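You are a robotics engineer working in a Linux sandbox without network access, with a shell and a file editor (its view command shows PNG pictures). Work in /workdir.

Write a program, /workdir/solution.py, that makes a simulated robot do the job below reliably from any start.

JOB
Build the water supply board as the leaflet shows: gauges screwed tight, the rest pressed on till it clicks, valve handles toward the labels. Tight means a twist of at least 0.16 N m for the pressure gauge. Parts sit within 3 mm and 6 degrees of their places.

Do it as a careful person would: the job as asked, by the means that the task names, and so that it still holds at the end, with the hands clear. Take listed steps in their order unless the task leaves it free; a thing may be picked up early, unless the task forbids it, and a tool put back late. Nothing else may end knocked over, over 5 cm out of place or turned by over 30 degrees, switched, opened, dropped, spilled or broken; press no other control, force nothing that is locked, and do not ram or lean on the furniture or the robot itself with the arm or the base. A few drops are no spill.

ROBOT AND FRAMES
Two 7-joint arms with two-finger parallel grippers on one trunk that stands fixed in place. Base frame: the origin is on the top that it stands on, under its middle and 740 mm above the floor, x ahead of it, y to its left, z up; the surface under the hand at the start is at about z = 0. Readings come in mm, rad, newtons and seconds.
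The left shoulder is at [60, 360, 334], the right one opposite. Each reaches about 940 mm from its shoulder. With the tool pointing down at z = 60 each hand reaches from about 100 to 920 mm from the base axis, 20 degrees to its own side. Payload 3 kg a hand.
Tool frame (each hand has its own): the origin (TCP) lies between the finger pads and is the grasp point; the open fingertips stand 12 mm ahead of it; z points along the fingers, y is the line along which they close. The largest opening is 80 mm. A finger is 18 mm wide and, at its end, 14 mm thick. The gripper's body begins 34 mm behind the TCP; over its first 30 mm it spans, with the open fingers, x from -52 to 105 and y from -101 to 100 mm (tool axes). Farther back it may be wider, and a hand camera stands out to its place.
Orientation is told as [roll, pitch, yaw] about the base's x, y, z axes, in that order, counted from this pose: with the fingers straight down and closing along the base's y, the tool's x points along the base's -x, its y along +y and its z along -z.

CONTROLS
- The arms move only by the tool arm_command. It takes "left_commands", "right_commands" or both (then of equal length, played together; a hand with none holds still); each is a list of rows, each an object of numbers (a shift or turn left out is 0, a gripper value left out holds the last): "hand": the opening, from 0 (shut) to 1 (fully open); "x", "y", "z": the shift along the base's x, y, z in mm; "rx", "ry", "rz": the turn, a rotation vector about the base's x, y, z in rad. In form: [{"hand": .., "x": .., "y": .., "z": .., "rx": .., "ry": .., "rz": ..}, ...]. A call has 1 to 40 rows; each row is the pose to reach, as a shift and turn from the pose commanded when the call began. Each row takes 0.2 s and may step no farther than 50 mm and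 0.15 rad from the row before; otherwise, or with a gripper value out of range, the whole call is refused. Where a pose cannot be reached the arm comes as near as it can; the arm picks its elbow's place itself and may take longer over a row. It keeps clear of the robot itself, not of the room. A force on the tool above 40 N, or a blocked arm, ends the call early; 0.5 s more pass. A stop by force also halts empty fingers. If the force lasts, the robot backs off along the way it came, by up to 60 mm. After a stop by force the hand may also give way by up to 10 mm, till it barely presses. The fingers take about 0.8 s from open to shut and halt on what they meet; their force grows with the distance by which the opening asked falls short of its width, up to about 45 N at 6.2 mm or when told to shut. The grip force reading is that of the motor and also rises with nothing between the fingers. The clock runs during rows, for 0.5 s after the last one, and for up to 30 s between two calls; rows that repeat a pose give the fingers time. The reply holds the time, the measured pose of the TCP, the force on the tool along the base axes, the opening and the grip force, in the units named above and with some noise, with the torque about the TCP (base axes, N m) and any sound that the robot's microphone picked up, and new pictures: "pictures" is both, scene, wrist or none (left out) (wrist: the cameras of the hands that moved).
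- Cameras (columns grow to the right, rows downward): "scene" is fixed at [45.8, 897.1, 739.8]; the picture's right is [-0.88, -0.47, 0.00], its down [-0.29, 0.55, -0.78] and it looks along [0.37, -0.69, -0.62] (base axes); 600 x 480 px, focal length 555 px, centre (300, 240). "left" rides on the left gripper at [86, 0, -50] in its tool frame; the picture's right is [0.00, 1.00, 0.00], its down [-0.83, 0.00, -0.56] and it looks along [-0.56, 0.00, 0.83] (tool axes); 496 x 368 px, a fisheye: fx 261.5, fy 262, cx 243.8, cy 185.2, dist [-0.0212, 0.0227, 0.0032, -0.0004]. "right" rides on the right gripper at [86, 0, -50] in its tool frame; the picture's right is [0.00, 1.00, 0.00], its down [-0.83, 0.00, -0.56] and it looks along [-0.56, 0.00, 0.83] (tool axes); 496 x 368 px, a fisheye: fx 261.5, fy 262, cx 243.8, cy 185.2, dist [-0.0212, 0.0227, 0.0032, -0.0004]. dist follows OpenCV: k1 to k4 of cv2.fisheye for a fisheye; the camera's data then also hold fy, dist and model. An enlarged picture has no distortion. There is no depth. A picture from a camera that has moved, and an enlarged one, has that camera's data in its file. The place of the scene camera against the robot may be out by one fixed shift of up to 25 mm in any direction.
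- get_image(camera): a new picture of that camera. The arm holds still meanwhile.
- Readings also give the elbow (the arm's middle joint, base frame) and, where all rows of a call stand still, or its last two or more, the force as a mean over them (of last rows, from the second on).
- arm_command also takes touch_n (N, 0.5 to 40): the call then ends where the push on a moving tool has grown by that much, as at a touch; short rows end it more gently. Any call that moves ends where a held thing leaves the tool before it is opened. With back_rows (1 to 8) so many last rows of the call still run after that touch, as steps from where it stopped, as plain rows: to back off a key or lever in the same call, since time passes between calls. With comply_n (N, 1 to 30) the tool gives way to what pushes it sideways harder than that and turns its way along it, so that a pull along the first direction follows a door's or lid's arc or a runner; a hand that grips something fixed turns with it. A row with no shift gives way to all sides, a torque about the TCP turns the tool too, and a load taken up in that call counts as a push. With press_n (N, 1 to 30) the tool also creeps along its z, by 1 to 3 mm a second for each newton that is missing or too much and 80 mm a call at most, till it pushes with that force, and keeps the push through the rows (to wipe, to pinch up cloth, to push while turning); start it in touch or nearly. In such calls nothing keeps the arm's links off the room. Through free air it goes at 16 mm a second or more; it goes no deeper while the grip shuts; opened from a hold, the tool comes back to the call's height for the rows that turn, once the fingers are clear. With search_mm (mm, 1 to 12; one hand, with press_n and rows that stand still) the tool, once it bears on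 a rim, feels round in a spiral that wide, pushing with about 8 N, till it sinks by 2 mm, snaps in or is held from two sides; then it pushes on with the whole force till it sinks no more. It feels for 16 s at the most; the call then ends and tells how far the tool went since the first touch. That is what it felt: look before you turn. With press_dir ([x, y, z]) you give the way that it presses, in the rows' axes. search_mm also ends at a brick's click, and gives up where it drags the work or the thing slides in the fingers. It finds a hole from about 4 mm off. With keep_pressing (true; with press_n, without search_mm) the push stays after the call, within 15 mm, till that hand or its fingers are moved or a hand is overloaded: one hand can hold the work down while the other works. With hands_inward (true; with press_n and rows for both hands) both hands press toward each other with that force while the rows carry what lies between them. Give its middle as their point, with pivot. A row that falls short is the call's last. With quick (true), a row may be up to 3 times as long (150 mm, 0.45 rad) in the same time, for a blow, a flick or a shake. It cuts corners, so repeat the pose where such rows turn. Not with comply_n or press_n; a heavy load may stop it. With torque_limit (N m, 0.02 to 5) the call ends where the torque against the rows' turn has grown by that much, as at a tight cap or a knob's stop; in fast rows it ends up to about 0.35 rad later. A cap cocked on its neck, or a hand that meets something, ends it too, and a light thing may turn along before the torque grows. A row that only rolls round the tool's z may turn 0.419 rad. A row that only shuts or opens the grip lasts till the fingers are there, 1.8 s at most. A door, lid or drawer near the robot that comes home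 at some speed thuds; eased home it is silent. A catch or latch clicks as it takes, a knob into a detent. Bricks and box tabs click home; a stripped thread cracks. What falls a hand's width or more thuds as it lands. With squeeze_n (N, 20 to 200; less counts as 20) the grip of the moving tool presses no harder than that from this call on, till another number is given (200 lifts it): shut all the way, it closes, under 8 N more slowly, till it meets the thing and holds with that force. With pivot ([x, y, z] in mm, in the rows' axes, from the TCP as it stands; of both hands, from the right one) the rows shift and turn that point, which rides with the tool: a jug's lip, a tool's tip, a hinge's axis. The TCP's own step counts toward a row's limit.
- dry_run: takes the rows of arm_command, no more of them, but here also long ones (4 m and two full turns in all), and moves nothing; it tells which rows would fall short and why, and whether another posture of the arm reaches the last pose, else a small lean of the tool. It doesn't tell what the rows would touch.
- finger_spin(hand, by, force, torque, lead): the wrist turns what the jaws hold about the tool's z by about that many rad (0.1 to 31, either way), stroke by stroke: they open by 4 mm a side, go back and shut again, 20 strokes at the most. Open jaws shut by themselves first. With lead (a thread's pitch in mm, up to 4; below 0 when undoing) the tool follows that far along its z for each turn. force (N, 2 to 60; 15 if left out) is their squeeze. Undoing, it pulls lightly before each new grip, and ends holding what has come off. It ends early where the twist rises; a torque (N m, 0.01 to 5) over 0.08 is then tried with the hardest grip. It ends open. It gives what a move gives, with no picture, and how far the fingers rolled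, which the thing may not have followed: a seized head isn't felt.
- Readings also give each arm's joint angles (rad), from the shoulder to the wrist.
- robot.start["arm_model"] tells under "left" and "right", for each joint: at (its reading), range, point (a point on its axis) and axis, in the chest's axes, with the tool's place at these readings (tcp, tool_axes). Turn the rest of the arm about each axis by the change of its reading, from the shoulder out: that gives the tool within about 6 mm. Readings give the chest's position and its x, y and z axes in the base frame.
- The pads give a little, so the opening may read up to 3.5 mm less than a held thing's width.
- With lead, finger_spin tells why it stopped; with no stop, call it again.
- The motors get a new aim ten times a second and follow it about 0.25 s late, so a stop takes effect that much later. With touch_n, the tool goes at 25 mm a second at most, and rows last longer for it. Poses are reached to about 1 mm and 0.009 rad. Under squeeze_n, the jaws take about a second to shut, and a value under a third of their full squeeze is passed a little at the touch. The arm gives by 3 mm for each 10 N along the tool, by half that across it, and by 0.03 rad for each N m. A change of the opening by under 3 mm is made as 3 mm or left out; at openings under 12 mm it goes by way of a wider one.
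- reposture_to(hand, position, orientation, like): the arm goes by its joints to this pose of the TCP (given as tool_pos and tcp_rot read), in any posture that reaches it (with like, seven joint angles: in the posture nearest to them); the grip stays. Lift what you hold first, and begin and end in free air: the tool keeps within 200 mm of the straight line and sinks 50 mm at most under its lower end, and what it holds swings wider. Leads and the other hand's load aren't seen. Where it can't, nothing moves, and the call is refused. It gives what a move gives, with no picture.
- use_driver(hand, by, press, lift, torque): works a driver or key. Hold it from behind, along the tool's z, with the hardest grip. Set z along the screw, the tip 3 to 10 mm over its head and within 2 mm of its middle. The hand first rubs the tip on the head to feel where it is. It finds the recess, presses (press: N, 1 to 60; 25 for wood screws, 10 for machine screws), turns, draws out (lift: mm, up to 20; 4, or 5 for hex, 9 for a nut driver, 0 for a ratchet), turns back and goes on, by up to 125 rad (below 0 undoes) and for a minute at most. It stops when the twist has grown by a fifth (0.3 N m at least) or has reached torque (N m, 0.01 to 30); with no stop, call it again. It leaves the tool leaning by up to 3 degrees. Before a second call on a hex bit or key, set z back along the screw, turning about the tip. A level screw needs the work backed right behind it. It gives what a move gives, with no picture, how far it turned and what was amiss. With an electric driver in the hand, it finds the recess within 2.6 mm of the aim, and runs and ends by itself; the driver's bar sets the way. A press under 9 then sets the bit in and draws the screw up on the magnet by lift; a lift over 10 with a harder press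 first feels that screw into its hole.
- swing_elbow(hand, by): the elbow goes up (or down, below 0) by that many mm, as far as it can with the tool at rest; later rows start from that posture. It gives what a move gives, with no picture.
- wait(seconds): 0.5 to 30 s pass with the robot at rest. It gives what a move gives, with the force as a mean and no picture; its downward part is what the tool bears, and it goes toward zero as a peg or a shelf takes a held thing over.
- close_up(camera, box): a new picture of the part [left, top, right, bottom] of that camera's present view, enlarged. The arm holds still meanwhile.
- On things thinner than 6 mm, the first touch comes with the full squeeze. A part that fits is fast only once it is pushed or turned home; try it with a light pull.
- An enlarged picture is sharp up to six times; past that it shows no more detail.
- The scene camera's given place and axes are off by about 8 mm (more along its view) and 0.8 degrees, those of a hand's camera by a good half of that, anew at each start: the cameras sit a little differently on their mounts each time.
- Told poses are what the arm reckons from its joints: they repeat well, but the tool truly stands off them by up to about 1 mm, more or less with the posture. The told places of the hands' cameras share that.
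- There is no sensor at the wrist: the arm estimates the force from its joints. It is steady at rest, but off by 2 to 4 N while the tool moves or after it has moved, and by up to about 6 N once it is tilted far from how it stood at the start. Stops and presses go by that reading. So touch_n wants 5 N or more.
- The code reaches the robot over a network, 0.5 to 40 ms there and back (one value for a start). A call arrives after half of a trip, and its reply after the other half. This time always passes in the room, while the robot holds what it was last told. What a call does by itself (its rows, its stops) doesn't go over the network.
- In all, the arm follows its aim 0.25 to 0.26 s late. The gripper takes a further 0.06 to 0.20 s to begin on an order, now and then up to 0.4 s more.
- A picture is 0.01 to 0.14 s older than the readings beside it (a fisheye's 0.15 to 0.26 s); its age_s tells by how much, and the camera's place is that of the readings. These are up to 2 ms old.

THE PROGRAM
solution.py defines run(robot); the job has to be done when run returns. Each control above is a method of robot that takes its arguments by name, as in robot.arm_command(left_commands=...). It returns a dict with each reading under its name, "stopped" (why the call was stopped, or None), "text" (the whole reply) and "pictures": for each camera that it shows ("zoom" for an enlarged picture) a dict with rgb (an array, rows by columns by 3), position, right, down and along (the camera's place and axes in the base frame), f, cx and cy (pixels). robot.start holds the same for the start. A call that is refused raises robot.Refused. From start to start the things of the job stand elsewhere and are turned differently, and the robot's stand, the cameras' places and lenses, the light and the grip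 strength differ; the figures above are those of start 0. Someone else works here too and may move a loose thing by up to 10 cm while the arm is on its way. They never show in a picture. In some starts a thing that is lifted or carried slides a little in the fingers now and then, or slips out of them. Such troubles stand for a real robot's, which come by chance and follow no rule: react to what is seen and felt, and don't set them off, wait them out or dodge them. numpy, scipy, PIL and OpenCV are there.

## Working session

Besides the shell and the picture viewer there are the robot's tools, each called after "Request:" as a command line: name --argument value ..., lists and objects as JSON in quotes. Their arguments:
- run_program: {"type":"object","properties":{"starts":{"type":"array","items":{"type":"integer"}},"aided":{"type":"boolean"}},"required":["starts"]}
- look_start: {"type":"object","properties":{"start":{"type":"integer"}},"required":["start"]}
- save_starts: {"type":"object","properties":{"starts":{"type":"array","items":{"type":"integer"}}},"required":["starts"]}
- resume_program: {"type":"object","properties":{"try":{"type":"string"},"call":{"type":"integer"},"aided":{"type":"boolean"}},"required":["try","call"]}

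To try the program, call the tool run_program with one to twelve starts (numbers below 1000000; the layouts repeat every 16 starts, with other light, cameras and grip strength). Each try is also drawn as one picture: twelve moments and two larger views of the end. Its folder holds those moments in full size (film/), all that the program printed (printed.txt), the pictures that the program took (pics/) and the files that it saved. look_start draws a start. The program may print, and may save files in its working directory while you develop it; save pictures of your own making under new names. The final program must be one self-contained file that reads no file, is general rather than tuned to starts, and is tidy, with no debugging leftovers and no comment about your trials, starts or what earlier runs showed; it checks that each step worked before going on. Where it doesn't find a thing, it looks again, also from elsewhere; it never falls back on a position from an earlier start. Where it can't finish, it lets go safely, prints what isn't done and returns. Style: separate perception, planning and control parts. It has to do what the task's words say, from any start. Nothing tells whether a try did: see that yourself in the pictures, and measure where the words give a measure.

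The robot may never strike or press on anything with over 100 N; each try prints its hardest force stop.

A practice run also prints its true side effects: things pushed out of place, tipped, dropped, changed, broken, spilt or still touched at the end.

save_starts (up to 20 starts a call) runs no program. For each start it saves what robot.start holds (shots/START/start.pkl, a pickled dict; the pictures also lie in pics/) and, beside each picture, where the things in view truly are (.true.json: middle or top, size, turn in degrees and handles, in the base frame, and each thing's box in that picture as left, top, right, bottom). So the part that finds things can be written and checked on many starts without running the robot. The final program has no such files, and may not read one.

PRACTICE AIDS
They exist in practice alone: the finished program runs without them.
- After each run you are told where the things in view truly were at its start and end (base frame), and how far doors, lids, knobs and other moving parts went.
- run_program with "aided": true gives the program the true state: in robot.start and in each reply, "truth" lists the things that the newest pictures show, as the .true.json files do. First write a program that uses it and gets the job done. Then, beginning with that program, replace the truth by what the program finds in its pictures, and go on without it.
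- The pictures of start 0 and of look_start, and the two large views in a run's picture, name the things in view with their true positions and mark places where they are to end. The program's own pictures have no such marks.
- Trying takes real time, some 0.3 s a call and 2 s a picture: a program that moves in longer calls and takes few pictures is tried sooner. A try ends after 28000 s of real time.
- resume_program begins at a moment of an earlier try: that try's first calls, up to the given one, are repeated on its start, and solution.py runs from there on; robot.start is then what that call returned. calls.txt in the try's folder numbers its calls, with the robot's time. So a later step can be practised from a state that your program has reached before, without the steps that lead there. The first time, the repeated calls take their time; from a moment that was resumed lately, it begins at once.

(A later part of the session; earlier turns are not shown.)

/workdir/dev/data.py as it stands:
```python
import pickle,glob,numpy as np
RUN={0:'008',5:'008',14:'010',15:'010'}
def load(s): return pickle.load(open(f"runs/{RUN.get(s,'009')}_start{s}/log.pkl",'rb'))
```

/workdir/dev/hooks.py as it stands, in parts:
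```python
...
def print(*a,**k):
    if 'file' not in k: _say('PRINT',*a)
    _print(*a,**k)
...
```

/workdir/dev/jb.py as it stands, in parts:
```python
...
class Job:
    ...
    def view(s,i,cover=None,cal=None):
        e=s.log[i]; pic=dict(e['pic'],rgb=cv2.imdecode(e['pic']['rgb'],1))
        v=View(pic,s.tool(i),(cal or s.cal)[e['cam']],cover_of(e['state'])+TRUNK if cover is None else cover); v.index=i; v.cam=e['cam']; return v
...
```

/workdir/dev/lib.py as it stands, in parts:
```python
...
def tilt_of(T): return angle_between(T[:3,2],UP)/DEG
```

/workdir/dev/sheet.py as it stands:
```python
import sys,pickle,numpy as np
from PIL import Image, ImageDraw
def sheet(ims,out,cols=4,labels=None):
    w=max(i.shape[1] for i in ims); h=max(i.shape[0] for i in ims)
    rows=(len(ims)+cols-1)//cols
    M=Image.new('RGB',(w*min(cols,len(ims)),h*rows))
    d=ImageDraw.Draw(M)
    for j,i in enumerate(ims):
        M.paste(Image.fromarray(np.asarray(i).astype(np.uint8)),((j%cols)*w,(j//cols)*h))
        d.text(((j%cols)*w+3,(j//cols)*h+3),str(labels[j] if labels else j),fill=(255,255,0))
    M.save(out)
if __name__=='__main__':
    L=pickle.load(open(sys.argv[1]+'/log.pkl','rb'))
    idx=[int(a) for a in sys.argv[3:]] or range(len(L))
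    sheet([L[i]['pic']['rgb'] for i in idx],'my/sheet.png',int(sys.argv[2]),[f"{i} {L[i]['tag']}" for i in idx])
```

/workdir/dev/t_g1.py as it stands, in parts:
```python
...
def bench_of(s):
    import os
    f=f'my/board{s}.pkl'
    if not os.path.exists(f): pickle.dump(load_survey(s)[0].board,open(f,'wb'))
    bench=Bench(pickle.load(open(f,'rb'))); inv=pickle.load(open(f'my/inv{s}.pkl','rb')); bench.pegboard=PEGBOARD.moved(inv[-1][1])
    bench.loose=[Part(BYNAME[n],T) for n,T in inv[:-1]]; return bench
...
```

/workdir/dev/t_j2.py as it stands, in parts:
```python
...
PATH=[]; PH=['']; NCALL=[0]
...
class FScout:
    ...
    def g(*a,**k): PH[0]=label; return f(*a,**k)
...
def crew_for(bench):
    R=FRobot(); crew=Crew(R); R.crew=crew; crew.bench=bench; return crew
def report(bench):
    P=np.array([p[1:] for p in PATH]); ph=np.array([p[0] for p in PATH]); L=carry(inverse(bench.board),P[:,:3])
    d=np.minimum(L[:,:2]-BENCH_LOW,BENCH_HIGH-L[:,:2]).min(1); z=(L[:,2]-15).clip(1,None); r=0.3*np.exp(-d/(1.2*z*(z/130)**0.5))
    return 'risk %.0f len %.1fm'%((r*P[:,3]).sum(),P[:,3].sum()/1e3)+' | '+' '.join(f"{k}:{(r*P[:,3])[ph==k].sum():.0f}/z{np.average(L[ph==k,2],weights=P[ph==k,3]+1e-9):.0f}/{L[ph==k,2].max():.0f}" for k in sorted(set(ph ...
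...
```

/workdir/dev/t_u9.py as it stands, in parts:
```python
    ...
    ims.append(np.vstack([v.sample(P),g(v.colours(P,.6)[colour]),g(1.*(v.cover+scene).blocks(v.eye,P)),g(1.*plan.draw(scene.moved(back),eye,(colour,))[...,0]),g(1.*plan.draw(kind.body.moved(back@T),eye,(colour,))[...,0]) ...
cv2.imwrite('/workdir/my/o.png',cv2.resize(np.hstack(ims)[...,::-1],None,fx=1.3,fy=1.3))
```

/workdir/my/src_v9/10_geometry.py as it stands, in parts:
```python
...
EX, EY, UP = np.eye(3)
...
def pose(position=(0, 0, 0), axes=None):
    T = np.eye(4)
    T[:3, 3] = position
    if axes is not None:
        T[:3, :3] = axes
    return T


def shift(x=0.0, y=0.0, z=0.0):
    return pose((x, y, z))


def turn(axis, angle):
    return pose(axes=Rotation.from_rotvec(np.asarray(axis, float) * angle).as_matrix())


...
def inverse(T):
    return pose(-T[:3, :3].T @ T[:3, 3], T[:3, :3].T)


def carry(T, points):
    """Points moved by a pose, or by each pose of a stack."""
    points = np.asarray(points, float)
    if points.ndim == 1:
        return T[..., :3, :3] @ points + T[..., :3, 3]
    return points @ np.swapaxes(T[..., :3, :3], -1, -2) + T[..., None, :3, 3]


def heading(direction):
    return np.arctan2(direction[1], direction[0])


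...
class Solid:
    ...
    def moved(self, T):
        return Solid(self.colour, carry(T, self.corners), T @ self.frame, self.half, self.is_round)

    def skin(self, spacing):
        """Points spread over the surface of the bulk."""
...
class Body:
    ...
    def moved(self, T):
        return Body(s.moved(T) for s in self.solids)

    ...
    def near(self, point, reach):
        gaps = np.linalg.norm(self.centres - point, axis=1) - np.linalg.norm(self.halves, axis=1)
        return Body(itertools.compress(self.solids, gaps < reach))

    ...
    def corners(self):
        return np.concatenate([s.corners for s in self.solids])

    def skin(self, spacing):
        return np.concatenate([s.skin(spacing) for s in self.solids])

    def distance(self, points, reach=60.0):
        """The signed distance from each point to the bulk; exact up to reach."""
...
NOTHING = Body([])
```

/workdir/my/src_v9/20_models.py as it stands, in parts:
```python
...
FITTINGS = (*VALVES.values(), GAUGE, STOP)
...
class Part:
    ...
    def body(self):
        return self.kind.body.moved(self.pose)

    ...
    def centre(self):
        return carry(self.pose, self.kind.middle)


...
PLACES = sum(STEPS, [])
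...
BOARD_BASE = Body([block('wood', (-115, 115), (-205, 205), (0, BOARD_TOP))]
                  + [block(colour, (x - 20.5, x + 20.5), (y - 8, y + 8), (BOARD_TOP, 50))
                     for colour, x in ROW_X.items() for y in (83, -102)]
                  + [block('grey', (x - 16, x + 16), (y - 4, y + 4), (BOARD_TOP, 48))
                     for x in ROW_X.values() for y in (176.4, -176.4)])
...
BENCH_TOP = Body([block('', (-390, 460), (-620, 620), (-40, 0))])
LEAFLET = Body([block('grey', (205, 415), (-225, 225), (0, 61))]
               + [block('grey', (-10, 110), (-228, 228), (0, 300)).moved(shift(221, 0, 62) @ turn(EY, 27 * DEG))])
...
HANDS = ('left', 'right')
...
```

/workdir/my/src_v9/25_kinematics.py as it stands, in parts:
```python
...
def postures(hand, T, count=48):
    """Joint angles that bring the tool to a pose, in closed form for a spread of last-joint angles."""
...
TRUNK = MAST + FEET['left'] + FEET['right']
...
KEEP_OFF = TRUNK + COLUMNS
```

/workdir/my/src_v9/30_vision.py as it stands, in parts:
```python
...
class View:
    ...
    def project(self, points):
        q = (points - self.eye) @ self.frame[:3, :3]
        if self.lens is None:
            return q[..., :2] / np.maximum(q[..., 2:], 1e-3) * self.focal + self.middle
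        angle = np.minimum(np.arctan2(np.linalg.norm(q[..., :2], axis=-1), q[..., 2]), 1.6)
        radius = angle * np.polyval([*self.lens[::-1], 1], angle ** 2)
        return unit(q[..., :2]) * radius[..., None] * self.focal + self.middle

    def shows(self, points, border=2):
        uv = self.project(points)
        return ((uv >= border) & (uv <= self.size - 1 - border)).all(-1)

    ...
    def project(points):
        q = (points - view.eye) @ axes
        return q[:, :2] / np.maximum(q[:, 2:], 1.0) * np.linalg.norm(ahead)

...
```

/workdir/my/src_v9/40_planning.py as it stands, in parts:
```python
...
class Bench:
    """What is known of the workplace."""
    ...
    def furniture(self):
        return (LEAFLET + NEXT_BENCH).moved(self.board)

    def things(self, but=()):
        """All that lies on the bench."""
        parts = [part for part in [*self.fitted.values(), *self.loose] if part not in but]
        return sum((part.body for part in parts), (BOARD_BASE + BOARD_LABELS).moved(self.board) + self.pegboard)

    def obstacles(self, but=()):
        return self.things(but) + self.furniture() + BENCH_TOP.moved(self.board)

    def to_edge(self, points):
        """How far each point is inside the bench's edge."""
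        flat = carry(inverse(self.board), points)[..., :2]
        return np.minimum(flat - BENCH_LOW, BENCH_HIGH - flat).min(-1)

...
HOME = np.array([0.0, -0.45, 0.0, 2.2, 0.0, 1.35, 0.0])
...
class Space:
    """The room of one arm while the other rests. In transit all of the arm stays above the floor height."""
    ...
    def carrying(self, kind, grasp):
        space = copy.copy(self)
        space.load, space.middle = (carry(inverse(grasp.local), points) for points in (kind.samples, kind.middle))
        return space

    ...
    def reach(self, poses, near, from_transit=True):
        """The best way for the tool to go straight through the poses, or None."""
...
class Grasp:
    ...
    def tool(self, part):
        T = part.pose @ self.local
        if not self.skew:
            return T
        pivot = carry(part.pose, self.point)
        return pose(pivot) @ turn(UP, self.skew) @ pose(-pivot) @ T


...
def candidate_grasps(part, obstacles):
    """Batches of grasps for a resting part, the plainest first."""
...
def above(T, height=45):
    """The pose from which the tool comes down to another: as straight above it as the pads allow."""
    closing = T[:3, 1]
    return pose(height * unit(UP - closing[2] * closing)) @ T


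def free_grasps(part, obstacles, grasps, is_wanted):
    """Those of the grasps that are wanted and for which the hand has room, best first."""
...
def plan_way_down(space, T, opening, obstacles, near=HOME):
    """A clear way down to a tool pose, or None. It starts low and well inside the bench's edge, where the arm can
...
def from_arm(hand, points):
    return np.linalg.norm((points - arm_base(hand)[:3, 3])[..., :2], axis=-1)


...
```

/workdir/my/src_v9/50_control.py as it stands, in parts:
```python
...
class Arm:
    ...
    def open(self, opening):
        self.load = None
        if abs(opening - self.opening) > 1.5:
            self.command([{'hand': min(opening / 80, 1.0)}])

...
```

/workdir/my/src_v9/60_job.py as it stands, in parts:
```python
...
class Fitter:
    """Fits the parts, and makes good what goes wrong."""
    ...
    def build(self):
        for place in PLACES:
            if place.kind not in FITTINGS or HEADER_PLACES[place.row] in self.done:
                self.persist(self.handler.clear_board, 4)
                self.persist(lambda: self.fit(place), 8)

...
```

```bash
cd /workdir; cat dev/t_j2.py; cat dev/t_j4.py; ls dev | tr '\n' ' '; cat dev/lib.py
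```

```text
# the whole job with the real control code on an ideal robot: where loads travel
import sys; argv=sys.argv; __name__='x'
exec(open('/workdir/dev/t_g1.py').read())
PATH=[]; PH=['']; NCALL=[0]
class FRobot:
    class Refused(Exception): pass
    def __init__(s): s.q={h:PARKED.copy() for h in HANDS}; s.w={h:80. for h in HANDS}; s.expect=24; s.start=s.reply(); s.crew=None
    def reply(s):
        r={'stopped':None,'text':''}
        for h in HANDS:
            T=tool_pose(h,s.q[h]); r.update({h+'_tool_pos':T[:3,3],h+'_tcp_rot':roll_pitch_yaw(T@FINGERS_DOWN),h+'_joint angles':s.q[h],h+'_grip_width':s.w[h],h+'_force':np.zeros(3)})
        return r
    def get_image(s,camera): return dict(s.reply(),pictures={camera:dict(rgb=np.zeros((8,8,3),np.uint8),f=261,cx=4,cy=4)})
    def note(s,h,qs,what):
        arm=s.crew.arms[h]
        if arm.load:
            P=carry(tool_pose(h,np.array(qs)),carry(inverse(arm.grasp.local),arm.load.middle))
            for a,b in zip(P,P[1:]): PATH.append((PH[0]+what,*(a+b)/2,np.linalg.norm(a-b)))
    def reposture_to(s,hand,position,orientation,like):
        NCALL[0]+=1; s.note(hand,np.linspace(s.q[hand],like,12),' swing'); s.q[hand]=np.array(like); return s.reply()
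    def dry_run(s,**a): return s.reply()
    def arm_command(s,**a):
        h=next(h for h in HANDS if h+'_commands' in a); T0=tool_pose(h,s.q[h]); qs=[s.q[h]]; NCALL[0]+=1
        assert len(a[h+'_commands'])<=40
        for row in a[h+'_commands']:
            if 'hand' in row: s.w[h]=row['hand']*80 or s.expect; continue
            T=pose(T0[:3,3]+[row.get(k,0) for k in 'xyz'],Rotation.from_rotvec([row.get(k,0) for k in('rx','ry','rz')]).as_matrix()@T0[:3,:3])
            o=postures(h,T,288)
            if len(o): qs.append(o[joint_distance(o,qs[-1]).argmin()])
        s.note(h,qs,' line') if len(qs)>1 else None; s.q[h]=qs[-1]; return s.reply()
class FScout:
    def examine(s,p,h): return p
    def recheck(s,*a): pass
    def check_grip(s,*a): return None,True
    def search(s,*a): pass
_take=Arm.take
def take(self,part,grasp): self.rig.robot.expect=grasp.width; PH[0]='lift' if PH[0]!='meet' else 'meet'; return _take(self,part,grasp)
Arm.take=take
def phase(cls,name,label):
    f=getattr(cls,name)
    def g(*a,**k): PH[0]=label; return f(*a,**k)
    setattr(cls,name,g)
phase(Handler,'hand_over','meet'); phase(Handler,'put_down','put'); phase(Fitter,'come_over','seat'); phase(Handler,'pick_up','lift')
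_pd=Handler.put_down
def pd(self,arm):
    _pd(self,arm); p=self.bench.loose[-1]; p.pose=shift(z=-p.body.corners()[:,2].min())@p.pose; PUTS.append(f'{p.kind.name}{p.centre[:2].round().astype(int).tolist()}t{tilt_of(p.pose):.0f}')
Handler.put_down=pd; PUTS=[]
def fit(self,place):
    arm=self.handler.fetch(place)
    if not self.come_over(arm,arm.grasp,place): raise Setback('no seating')
    arm.load=None; self.bench.fitted[place]=Part(place.kind,self.bench.seat(place)); self.done.add(place); arm.leave()
Fitter.fit=fit
_p=Fitter.persist; Fitter.persist=lambda s,t,n:_p(s,t,min(n,2))
def crew_for(bench):
    R=FRobot(); crew=Crew(R); R.crew=crew; crew.bench=bench; return crew
def report(bench):
    P=np.array([p[1:] for p in PATH]); ph=np.array([p[0] for p in PATH]); L=carry(inverse(bench.board),P[:,:3])
    d=np.minimum(L[:,:2]-BENCH_LOW,BENCH_HIGH-L[:,:2]).min(1); z=(L[:,2]-15).clip(1,None); r=0.3*np.exp(-d/(1.2*z*(z/130)**0.5))
    return 'risk %.0f len %.1fm'%((r*P[:,3]).sum(),P[:,3].sum()/1e3)+' | '+' '.join(f"{k}:{(r*P[:,3])[ph==k].sum():.0f}/z{np.average(L[ph==k,2],weights=P[ph==k,3]+1e-9):.0f}/{L[ph==k,2].max():.0f}" for k in sorted(set(ph)))
for s in map(int,argv[1:]):
    bench=bench_of(s); T0=time.process_time(); PATH.clear(); PUTS.clear(); NCALL[0]=0
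    bench.loose=[p for p in bench.loose if not (s==2 and np.linalg.norm(p.centre[:2]-(313,50))<5)]
    f=Fitter(crew_for(bench),FScout()); f.build(); print(s,'done',len(f.done),'t',round(time.process_time()-T0),'puts',len(PUTS),'calls',NCALL[0],report(bench),flush=True)
# the whole job with the valves resting on their handles
import sys; layouts=list(map(int,sys.argv[1:])); sys.argv=sys.argv[:1]
exec(open('/workdir/dev/t_j2.py').read())
for s in layouts:
    bench=bench_of(s); T0=time.process_time(); PATH.clear(); PUTS.clear(); NCALL[0]=0; rng=np.random.default_rng(s); n=0
    bench.loose=[p for p in bench.loose if not (s==2 and np.linalg.norm(p.centre[:2]-(313,50))<5)]
    for p in bench.loose:
        if p.kind in VALVES.values():
            for _ in range(30):
                T=pose(p.centre*(1,1,0)+np.r_[rng.normal(0,25,2),0])@turn(UP,rng.uniform(0,7))@VALVE_ON_HANDLE[n%2]@pose(-p.kind.middle)
                T=shift(z=-carry(T,p.kind.body.corners())[:,2].min())@T
                if (bench.things([p])+bench.furniture()+TRUNK).distance(carry(T,p.kind.samples)).min()>1: p.pose=T; n+=1; break
    f=Fitter(crew_for(bench),FScout()); f.build(); print(s,'changed',n,'done',len(f.done),'t',round(time.process_time()-T0),'puts',PUTS,flush=True)
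    for p in bench.loose: print('  left',p.kind.name,p.centre.round(),tilt_of(p.pose),p.pose[:3,2], bench.board[:3,3])
cal_off.py cases.py data.py ed.py held.py hooks.py inject.py j2.sh jb.py k1.py lg.py lib.py mk.sh odd.py prof.py r1.py r2.py sheet.py slips.py sumj.sh sv.py t_b1.py t_b2.py t_b3.py t_b4.py t_b5.py t_b6.py t_b7.py t_c1.py t_c10.py t_c11.py t_c12.py t_c2.py t_c3.py t_c4.py t_c5.py t_c6.py t_c7.py t_c8.py t_c9.py t_cal.py t_d1.py t_f1.py t_g1.py t_g10.py t_g2.py t_g3.py t_g4.py t_g5.py t_g6.py t_g7.py t_g8.py t_g9.py t_h1.py t_h2.py t_h3.py t_h4.py t_j1.py t_j2.py t_j3.py t_j4.py t_k.py t_k1.py t_k2.py t_k3.py t_k4.py t_k5.py t_k6.py t_k7.py t_l1.py t_m1.py t_p1.py t_p10.py t_p11.py t_p2.py t_p3.py t_p4.py t_p5.py t_p6.py t_p7.py t_p8.py t_p9.py t_q1.py t_q10.py t_q11.py t_q2.py t_q3.py t_q4.py t_q5.py t_q6.py t_q7.py t_q8.py t_q9.py t_r1.py t_r2.py t_s.py t_u1.py t_u10.py t_u11.py t_u2.py t_u3.py t_u4.py t_u5.py t_u6.py t_u7.py t_u8.py t_u9.py t_w1.py v1.py v2.py v3.py x1.py x10.py x11.py x12.py x13.py x2.py x20.py x3.py x4.py x5.py x6.py x7.py x8.py x9.py x_base.py x_kin.py x_view.py xk.py import glob,sys,pickle,time
sys.path.insert(0,'/workdir/dev')
for _f in sorted(glob.glob('/workdir/src/*.py')): exec(compile(open(_f).read(),_f,'exec'))
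from data import load
from sheet import sheet
np.set_printoptions(precision=2,suppress=True,linewidth=160)
def overlay(view,bodies,crop=None,size=400,others=None,gamma=.75,edges=True):
    """crop=(centre,half) in mm"""
    if crop is None: lo=np.zeros(2); k=size/view.size.max()
    else:
        r=crop[1]/view.grain(crop[0]); lo=view.project(np.array(crop[0],float))-r; k=size/(2*r)
    im=cv2.warpAffine(view.rgb,np.array([[k,0,-lo[0]*k],[0,k,-lo[1]*k]]),(size,size),flags=cv2.INTER_CUBIC)
    im=np.ascontiguousarray((255*(im/255.)**gamma).astype(np.uint8))
    for b in bodies:
        try: P=outline_points(b,others or NOTHING,view,max(.5,4*view.grain(b.centres.mean(0))/k))[0]
        except ValueError: continue
        for u,v in (view.project(P)-lo)*k: cv2.circle(im,(int(u*16),int(v*16)),12,(0,255,0),-1,shift=4)
    return im
KINDS={'hot ball valve':VALVES['red'],'cold ball valve':VALVES['blue'],'brass end stop':STOP,'pressure gauge':GAUGE,'hot water header':HEADERS['red'],'cold water header':HEADERS['blue']}
def cover_of(state):
    b=NOTHING
    for h in HANDS:
        q=np.array(state[h+'_joint angles']); T=pose(state[h+'_tool_pos'],Rotation.from_euler('xyz',state[h+'_tcp_rot']).as_matrix())@FINGERS_DOWN
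        b=b+arm_body(h,q)+hand_body(state[h+'_grip_width']).moved(T)
    return b
def tool_of(e):
    st,h=e['state'],e['cam']; return pose(st[h+'_tool_pos'],Rotation.from_euler('xyz',st[h+'_tcp_rot']).as_matrix())@FINGERS_DOWN
def tilt_of(T): return angle_between(T[:3,2],UP)/DEG
```

```bash
cd /workdir; export OMP_NUM_THREADS=1; sed -n 1,14p dev/t_g1.py; cat > dev/t_w2.py <<'E'
__name__='x'
exec(open('/workdir/dev/t_g1.py').read())
import matplotlib
E
python -c "import matplotlib" 2>&1; cat > dev/t_w2.py <<'E'
__name__='x'
exec(open('/workdir/dev/t_g1.py').read())
tiles=[]
for s in range(16):
    b=bench_of(s); im=np.full((330,250,3),255,np.uint8); inv=inverse(b.board); k=0.25
    def px(p): q=carry(inv,p); return np.round(np.stack([(q[...,0]+450)*k,(650-q[...,1])*k],-1)).astype(np.int32)
    def draw(body,c):
        for so in body.solids: cv2.polylines(im,[cv2.convexHull(px(so.corners))],True,c,1)
    draw(BENCH_TOP.moved(b.board),(0,0,0)); draw(BOARD_BASE.moved(b.board),(150,120,50)); draw(b.pegboard,(150,120,50)); draw(LEAFLET.moved(b.board),(150,150,150)); draw(TRUNK,(0,160,0))
    for p in b.loose: draw(p.body,{'red':(255,0,0),'blue':(0,0,255),'end':(200,150,0),'gauge':(0,0,0)}[p.kind.name.split()[0]])
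    cv2.putText(im,str(s),(5,15),0,0.5,(0,0,0)); tiles.append(im)
cv2.imwrite('/workdir/my/o.png',np.vstack([np.hstack(tiles[i:i+6]+[tiles[0]*0+255]*(6-len(tiles[i:i+6]))) for i in range(0,16,6)])[...,::-1])
E
python dev/t_w2.py
```

```text
exec(open('/workdir/dev/lib.py').read()); exec(open('/workdir/dev/sv.py').read())
BYNAME={k.name:k for k in KINDS.values()}
def bench_of(s):
    import os
    f=f'my/board{s}.pkl'
    if not os.path.exists(f): pickle.dump(load_survey(s)[0].board,open(f,'wb'))
    bench=Bench(pickle.load(open(f,'rb'))); inv=pickle.load(open(f'my/inv{s}.pkl','rb')); bench.pegboard=PEGBOARD.moved(inv[-1][1])
    bench.loose=[Part(BYNAME[n],T) for n,T in inv[:-1]]; return bench
def gdesc(p):
    g=p.grasp; T=p.way.poses[-1]; e=(p.way.poses[0]-p.way.poses[1])[:3,3].round().astype(int).tolist()
    return f"{p.hand[0]} {'UP' if g.upright else 'side'} w{g.width:.0f}+{g.spare:.0f} at{g.local[:3,3].round().astype(int).tolist()} tilt{angle_between(T[:3,2],-UP)/DEG:.0f} m{g.merit:.1f}"+(' SKEW' if g.skew else '')+(f' e{e}' if e!=[0,0,65] else '')
if __name__=='__main__':
  for s in map(int,sys.argv[1:]):
    bench=bench_of(s); print('start',s,bench.board[:2,3].round()); T0=time.process_time()
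Traceback (most recent call last):
  File "<string>", line 1, in <module>
    import matplotlib
ModuleNotFoundError: No module named 'matplotlib'
```

View /workdir/my/o.png

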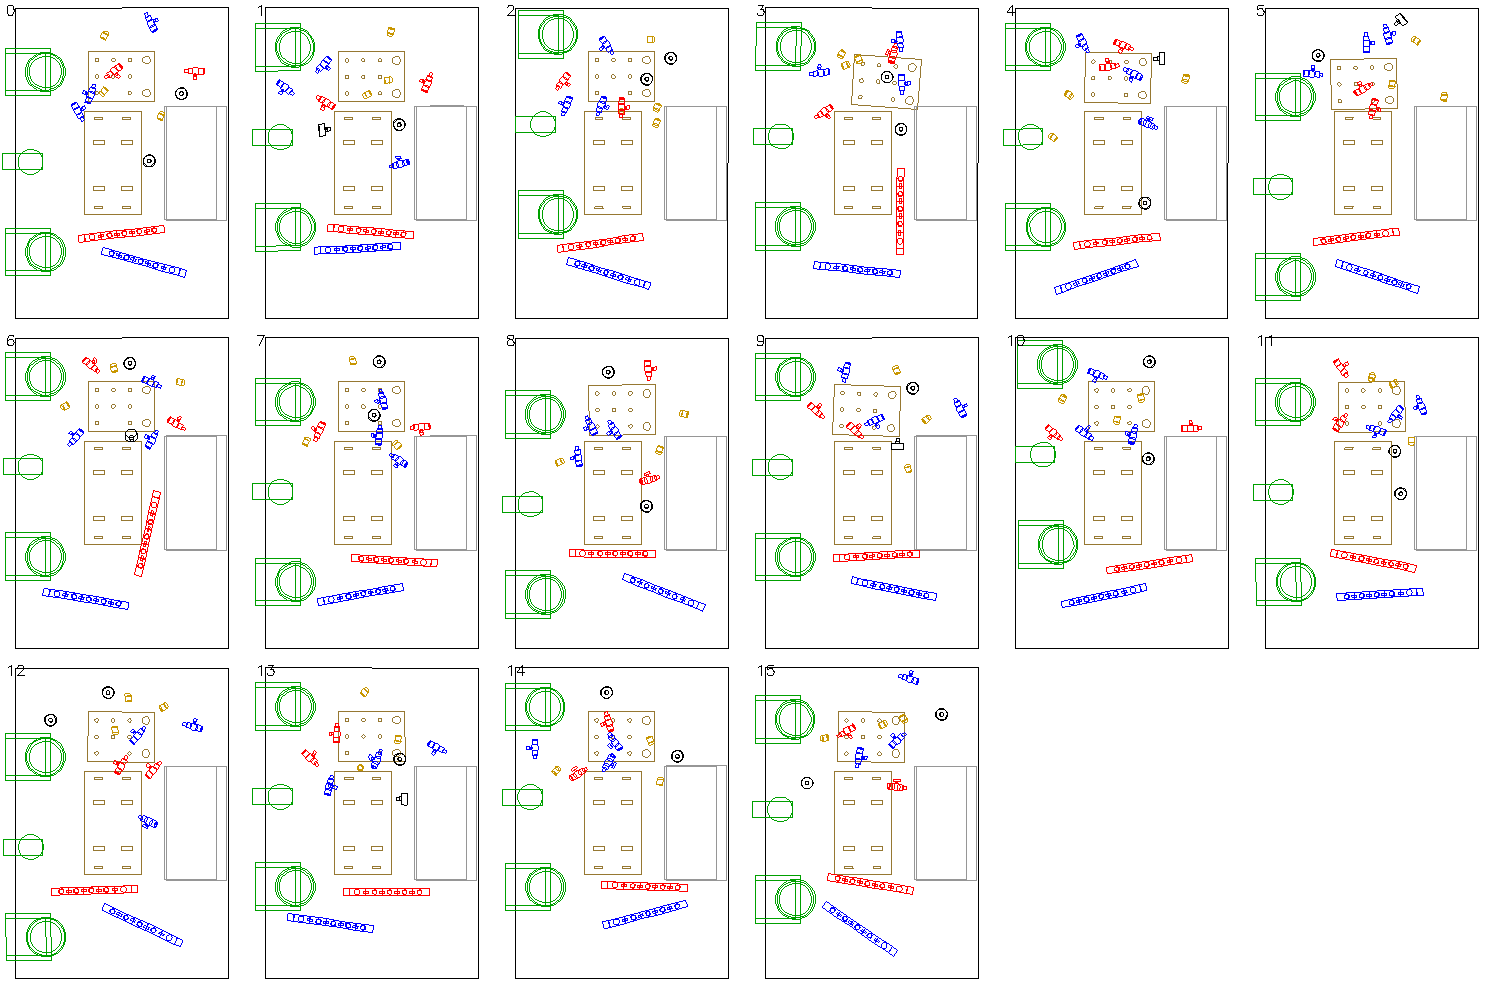

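```bash
cd /workdir; export OMP_NUM_THREADS=1 OPENBLAS_NUM_THREADS=1; cat > dev/synth.py <<'E'
# mixed layouts: parts drawn from the known layouts (board frame), any stand
POOL={}
for _s in range(16):
    _b=bench_of(_s); _inv=inverse(_b.board); _plain=abs(heading((_inv@_b.pegboard.solids[0].frame)[:3,0]))<0.02
    for _p in _b.loose:
        _T=_inv@_p.pose; _c=_p.body.corners(); _flat=_c[:,2].min()<3 and _b.things([q for q in _b.loose]).distance(carry(_p.pose,_p.kind.samples)).min()>6
        if _flat or _plain or _p.kind not in FITTINGS: POOL.setdefault(_p.kind.name.split()[-1],[]).append((_T,_flat))
PEG0=(lambda b:b.pegboard.moved(inverse(b.board)))(bench_of(0))
def synth(seed,wide=True):
    rng=np.random.default_rng(seed)
    x=rng.choice([280,330,330,380] if wide else [280,330,330,330]); y=rng.choice([-205,-155,-105,-55,-5,45,95,145] if wide else [-155,-105,-55,-5,45,95])
    b=Bench(shift(x,y)); b.pegboard=PEG0.moved(b.board)
    for pl in PLACES:
        k=pl.kind; pool=POOL[k.name.split()[-1]]
        for _ in range(300):
            T,flat=pool[rng.integers(len(pool))]; T=b.board@T
            if flat or k not in FITTINGS:
                c=carry(T,k.middle)*(1,1,0); yaw=rng.uniform(0,7) if k in FITTINGS else rng.normal(0,0.15)+np.pi*rng.integers(2)
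                T=pose(c+np.r_[rng.normal(0,30,2),0])@turn(UP,yaw)@pose(-c)@T
            P=carry(T,k.body.skin(8)); others=sum((q.body for q in b.loose),NOTHING)
            if (others.distance(P).min()>1 and b.furniture().distance(P).min()>5 and TRUNK.distance(P,100).min()>(30 if k in FITTINGS else 15) and b.to_edge(P).min()>15
                and (not(flat or k not in FITTINGS) or b.things(b.loose).distance(P).min()>2) and min(from_arm(h,carry(T,k.middle)) for h in HANDS)<760): b.loose.append(Part(k,T)); break
    return b
E
cat > dev/t_j5.py <<'E'
import sys; seeds=range(*map(int,sys.argv[1:3])); sys.argv=sys.argv[:1]
exec(open('/workdir/dev/t_j2.py').read()); exec(open('/workdir/dev/synth.py').read())
for s in seeds:
    bench=synth(s); T0=time.process_time(); PATH.clear(); PUTS.clear(); NCALL[0]=0; n=len(bench.loose)
    f=Fitter(crew_for(bench),FScout()); f.build(); print(s,bench.board[:2,3],'parts',n,'done',len(f.done),'t',round(time.process_time()-T0),'puts',len(PUTS),report(bench)[:20],flush=True)
    for p in bench.loose: print('  left',p.kind.name,p.centre.round(),round(tilt_of(p.pose)),p.pose[:3,2],flush=True)
E
nohup python dev/t_j5.py 0 30 > my/ga.txt 2>&1 &
nohup python dev/t_j5.py 30 60 > my/gb.txt 2>&1 &
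sleep 570; cat my/ga.txt my/gb.txt | cut -c1-200
```

```text
Traceback (most recent call last):
  File "/workdir/dev/t_j5.py", line 5, in <module>
    f=Fitter(crew_for(bench),FScout()); f.build(); print(s,bench.board[:2,3],'parts',n,'done',len(f.done),'t',round(time.process_time()-T0),'puts',len(PUTS),report(bench)[:20],flush=True)
                                        ~~~~~~~^^
  File "/workdir/src/60_job.py", line 364, in build
    self.persist(self.handler.clear_board, 4)
    ~~~~~~~~~~~~^^^^^^^^^^^^^^^^^^^^^^^^^^^^^
  File "<string>", line 53, in <lambda>
TypeError: 'Part' object is not callable
Traceback (most recent call last):
  File "/workdir/dev/t_j5.py", line 5, in <module>
    f=Fitter(crew_for(bench),FScout()); f.build(); print(s,bench.board[:2,3],'parts',n,'done',len(f.done),'t',round(time.process_time()-T0),'puts',len(PUTS),report(bench)[:20],flush=True)
                                        ~~~~~~~^^
  File "/workdir/src/60_job.py", line 364, in build
    self.persist(self.handler.clear_board, 4)
    ~~~~~~~~~~~~^^^^^^^^^^^^^^^^^^^^^^^^^^^^^
  File "<string>", line 53, in <lambda>
TypeError: 'Part' object is not callable
```

```bash
cd /workdir; export OMP_NUM_THREADS=1 OPENBLAS_NUM_THREADS=1; sed -i 's/\b_p\b/_pp/g' dev/synth.py
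nohup python dev/t_j5.py 0 30 > my/ga.txt 2>&1 &
nohup python dev/t_j5.py 30 60 > my/gb.txt 2>&1 &
sleep 100; cat my/ga.txt my/gb.txt | cut -c1-200
```

```text
0 [380.  45.] parts 12 done 12 t 42 puts 1 risk 201 len 9.1m | 
30 [ 280. -155.] parts 12 done 12 t 43 puts 1 risk 215 len 9.8m | 
```

```bash
cd /workdir; sleep 575; cat my/ga.txt my/gb.txt | cut -c1-160
```

```text
0 [380.  45.] parts 12 done 12 t 42 puts 1 risk 201 len 9.1m | 
1 [330.  -5.] parts 12 done 12 t 58 puts 1 risk 305 len 11.1m |
2 [ 380. -105.] parts 12 done 12 t 32 puts 1 risk 189 len 8.6m | 
3 [ 380. -205.] parts 12 done 12 t 44 puts 2 risk 207 len 10.0m |
4 [330. 145.] parts 12 done 12 t 52 puts 4 risk 243 len 12.7m |
5 [330.  95.] parts 12 done 12 t 66 puts 4 risk 308 len 14.9m |
6 [330.  -5.] parts 12 done 12 t 37 puts 2 risk 214 len 9.3m | 
7 [380.  45.] parts 12 done 12 t 58 puts 3 risk 221 len 10.5m |
8 [ 330. -105.] parts 12 done 12 t 42 puts 2 risk 203 len 8.8m | 
Setback: the end stop could not be gripped.
Setback: the end stop could not be gripped.
9 [330.  95.] parts 12 done 11 t 58 puts 2 risk 240 len 11.2m |
  left end stop [665. 347.  13.] 97 [ 0.99 -0.09 -0.12]
10 [380. 145.] parts 12 done 12 t 64 puts 2 risk 285 len 13.6m |
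11 [ 280. -155.] parts 12 done 12 t 86 puts 4 risk 391 len 11.9m |
30 [ 280. -155.] parts 12 done 12 t 43 puts 1 risk 215 len 9.8m | 
31 [330. 145.] parts 12 done 12 t 55 puts 2 risk 295 len 14.0m |
32 [ 380. -155.] parts 12 done 12 t 35 puts 1 risk 213 len 9.4m | 
33 [380. -55.] parts 12 done 12 t 50 puts 3 risk 224 len 11.3m |
34 [ 280. -205.] parts 12 done 12 t 69 puts 2 risk 505 len 12.5m |
35 [ 280. -105.] parts 12 done 12 t 54 puts 2 risk 592 len 11.0m |
36 [ 330. -155.] parts 12 done 12 t 62 puts 2 risk 307 len 10.4m |
37 [280.  45.] parts 12 done 12 t 84 puts 4 risk 247 len 12.3m |
38 [280. -55.] parts 12 done 12 t 74 puts 3 risk 305 len 12.3m |
39 [380.  -5.] parts 12 done 12 t 39 puts 1 risk 219 len 9.0m | 
40 [330.  45.] parts 12 done 12 t 49 puts 3 risk 217 len 10.9m |
41 [330. 145.] parts 12 done 12 t 66 puts 2 risk 295 len 12.2m |
```

```bash
cd /workdir; sleep 578; echo
```

```text
(no output)
```

```bash
cd /workdir; sleep 578; echo
```

```text
(no output)
```

```bash
cd /workdir; sleep 500; cat my/ga.txt my/gb.txt | grep -c "done 12";  cat my/ga.txt my/gb.txt | grep -v "done 12" | cut -c1-160; pgrep -f t_j5
```

```text
57
Setback: the end stop could not be gripped.
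Setback: the end stop could not be gripped.
9 [330.  95.] parts 12 done 11 t 58 puts 2 risk 240 len 11.2m |
  left end stop [665. 347.  13.] 97 [ 0.99 -0.09 -0.12]
Setback: the hands found no way to meet.
Setback: the end stop could not be gripped.
Setback: the end stop could not be gripped.
21 [330.  95.] parts 12 done 11 t 29 puts 2 risk 232 len 12.5m |
  left end stop [143. 445.  13.] 99 [ 0.69 -0.71 -0.15]
Setback: the blue valve could not be gripped.
Setback: the blue valve could not be gripped.
49 [ 280. -105.] parts 12 done 11 t 125 puts 2 risk 280 len 9.9m | 
  left blue valve [-34. 163.  16.] 94 [ 0.25  0.97 -0.07]
```

```bash
cd /workdir; export OMP_NUM_THREADS=1 OPENBLAS_NUM_THREADS=1; cat > dev/t_w3.py <<'E'
import sys; sys.argv=sys.argv[:1]
exec(open('/workdir/dev/t_j2.py').read()); exec(open('/workdir/dev/synth.py').read())
for s,xy in ((9,(665,347)),(21,(143,445)),(49,(-34,163))):
    b=synth(s); p=min(b.loose,key=lambda p:np.linalg.norm(p.centre[:2]-xy)); print(s,p.kind.name,p.centre,p.pose[:3,2],p.pose[:3,0])
    ob=b.obstacles(b.loose); near=(ob+KEEP_OFF).near(p.centre,330)
    print(' gap to furniture',b.furniture().distance(p.body.skin(5),200).min(),'trunk',TRUNK.distance(p.body.skin(5),200).min())
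    for G in candidate_grasps(p,near):
        F=list(itertools.islice(free_grasps(p,near,G,lambda g:True),400)); 
        sp={h:Space(h,b,ob) for h in HANDS}
        ik={h:sum(len(postures(h,g.tool(p)))>0 for g in F) for h in HANDS}
        re={h:sum(sp[h].reach([above(g.tool(p)),g.tool(p)],HOME,False) is not None for g in F) for h in HANDS}
        wd={h:sum(plan_way_down(sp[h].carrying(p.kind,g),g.tool(p),g.opening,ob+KEEP_OFF) is not None for g in F[:150]) for h in HANDS}
        print('  cands',len(G),'free',len(F),'ik',ik,'reach',re,'way',wd)
E
python dev/t_w3.py
```

```text
9 end stop [664.71 346.54  12.95] [ 0.99 -0.09 -0.12] [ 0.12 -0.01  0.99]
 gap to furniture 13.032898 trunk 200.0
  cands 978 free 0 ik {'left': 0, 'right': 0} reach {'left': 0, 'right': 0} way {'left': 0, 'right': 0}
  cands 1776 free 0 ik {'left': 0, 'right': 0} reach {'left': 0, 'right': 0} way {'left': 0, 'right': 0}
  cands 120 free 0 ik {'left': 0, 'right': 0} reach {'left': 0, 'right': 0} way {'left': 0, 'right': 0}
  cands 1776 free 0 ik {'left': 0, 'right': 0} reach {'left': 0, 'right': 0} way {'left': 0, 'right': 0}
21 end stop [142.82 445.1   13.36] [ 0.69 -0.71 -0.15] [ 0.11 -0.11  0.99]
 gap to furniture 200.0 trunk 32.686874
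  cands 978 free 0 ik {'left': 0, 'right': 0} reach {'left': 0, 'right': 0} way {'left': 0, 'right': 0}
  cands 1776 free 0 ik {'left': 0, 'right': 0} reach {'left': 0, 'right': 0} way {'left': 0, 'right': 0}
  cands 91 free 0 ik {'left': 0, 'right': 0} reach {'left': 0, 'right': 0} way {'left': 0, 'right': 0}
  cands 1776 free 0 ik {'left': 0, 'right': 0} reach {'left': 0, 'right': 0} way {'left': 0, 'right': 0}
49 blue valve [-34.28 163.04  15.74] [ 0.25  0.97 -0.07] [ 0.94 -0.23  0.24]
 gap to furniture 200.0 trunk 60.94925
  cands 1272 free 304 ik {'left': 293, 'right': 304} reach {'left': 132, 'right': 0} way {'left': 42, 'right': 0}
  cands 2484 free 322 ik {'left': 298, 'right': 322} reach {'left': 59, 'right': 0} way {'left': 10, 'right': 0}
  cands 160 free 153 ik {'left': 144, 'right': 153} reach {'left': 54, 'right': 0} way {'left': 22, 'right': 0}
  cands 2484 free 24 ik {'left': 24, 'right': 24} reach {'left': 0, 'right': 0} way {'left': 0, 'right': 0}
```

```bash
cd /workdir; export OMP_NUM_THREADS=1 OPENBLAS_NUM_THREADS=1; cat > dev/t_w4.py <<'E'
__name__='x'
exec(open('/workdir/dev/t_g1.py').read())
R=[];L=[];E=[]
for s in range(16):
    b=bench_of(s)
    for p in b.loose:
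        P=p.body.skin(5)
        R.append((round(float(TRUNK.distance(P,300).min())),round(min(from_arm(h,p.centre) for h in HANDS)),s,p.kind.name))
        L.append((round(float(b.furniture().distance(P,300).min())),s,p.kind.name,carry(inverse(b.board),p.centre)[:2].round().tolist()))
        E.append((round(b.to_edge(P).min()),s,p.kind.name))
print(*sorted(R)[:30],sep='\n'); print(*sorted(L)[:14],sep='\n'); print(sorted(E)[:6])
E
python dev/t_w4.py; ls shots | tr '\n' ' '
```

```text
(11, 122, 5, 'blue valve')
(11, 201, 13, 'blue header')
(15, 281, 10, 'red valve')
(20, 360, 4, 'end stop')
(24, 139, 10, 'end stop')
(25, 203, 2, 'red header')
(27, 286, 2, 'blue valve')
(28, 149, 12, 'gauge')
(30, 233, 6, 'blue header')
(33, 175, 14, 'blue valve')
(34, 261, 1, 'blue header')
(35, 158, 9, 'red valve')
(35, 264, 7, 'blue header')
(36, 175, 1, 'blue valve')
(37, 135, 3, 'blue valve')
(38, 283, 15, 'blue header')
(43, 141, 6, 'end stop')
(44, 140, 1, 'blue valve')
(45, 138, 15, 'end stop')
(45, 146, 7, 'red valve')
(46, 147, 4, 'blue valve')
(49, 165, 7, 'end stop')
(52, 290, 4, 'red header')
(53, 166, 10, 'blue valve')
(54, 300, 1, 'red header')
(58, 195, 2, 'red valve')
(61, 290, 5, 'red header')
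(65, 312, 0, 'red header')
(70, 259, 15, 'gauge')
(71, 268, 12, 'red header')
(-4, 0, 'end stop', [192.0, 189.0])
(0, 11, 'end stop', [193.0, 207.0])
(2, 9, 'red header', [55.0, -251.0])
(3, 8, 'end stop', [187.0, 171.0])
(3, 14, 'end stop', [188.0, 168.0])
(7, 7, 'red valve', [229.0, 257.0])
(9, 9, 'end stop', [181.0, 98.0])
(13, 2, 'end stop', [176.0, 221.0])
(14, 6, 'red header', [138.0, -163.0])
(15, 2, 'end stop', [174.0, 160.0])
(15, 14, 'gauge', [258.0, 267.0])
(17, 10, 'red header', [147.0, -285.0])
(17, 10, 'red valve', [315.0, 266.0])
(17, 12, 'red valve', [158.0, 219.0])
[(12, 15, 'blue valve'), (19, 0, 'blue valve'), (20, 5, 'gauge'), (40, 9, 'blue valve'), (44, 1, 'blue valve'), (45, 14, 'blue valve')]
0 1 10 11 12 13 14 15 2 3 4 5 6 7 8 9 
```

```bash
cd /workdir; export OMP_NUM_THREADS=1 OPENBLAS_NUM_THREADS=1; cat > dev/t_w5.py <<'E'
exec(open('/workdir/dev/cases.py').read())
out=[]
for run in ('036_start64','036_start69','036_start73'):
    J=Job(run); c=carry(J.board,(320,225,120)); best=[]
    for i,e in enumerate(J.log):
        if e['n']>300: break
        v=J.view(i,NOTHING); s=carry(inverse(J.board),v.eye)
        if v.shows(carry(J.board,np.array([(210,225,0),(410,225,0),(330,225,200)]))).all() and s[1]>330: best.append((-(s[1]-225)/s[2],i))
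    for _,i in sorted(best)[:2]:
        v=J.view(i,NOTHING); im=cv2.resize(v.rgb,None,fx=500/v.size[0],fy=500/v.size[0]); k=500/v.size[0]
        for so in LEAFLET.moved(J.board).solids:
            C=so.corners
            for a in range(8):
                for b in range(a):
                    if bin(a^b).count('1')==1:
                        P=np.linspace(C[a],C[b],40); P=P[v.shows(P)]
                        for u in v.project(P)*k: cv2.circle(im,tuple(map(int,u)),1,(0,255,0),-1)
        out.append(cv2.copyMakeBorder(im,0,max(0,500-im.shape[0]),0,0,0)[:500])
out+=[out[0]*0]*(6-len(out)); cv2.imwrite('my/o.png',np.vstack([np.hstack(out[:3]),np.hstack(out[3:6])])[...,::-1])
E
python dev/t_w5.py
```

```text
(no output)
```

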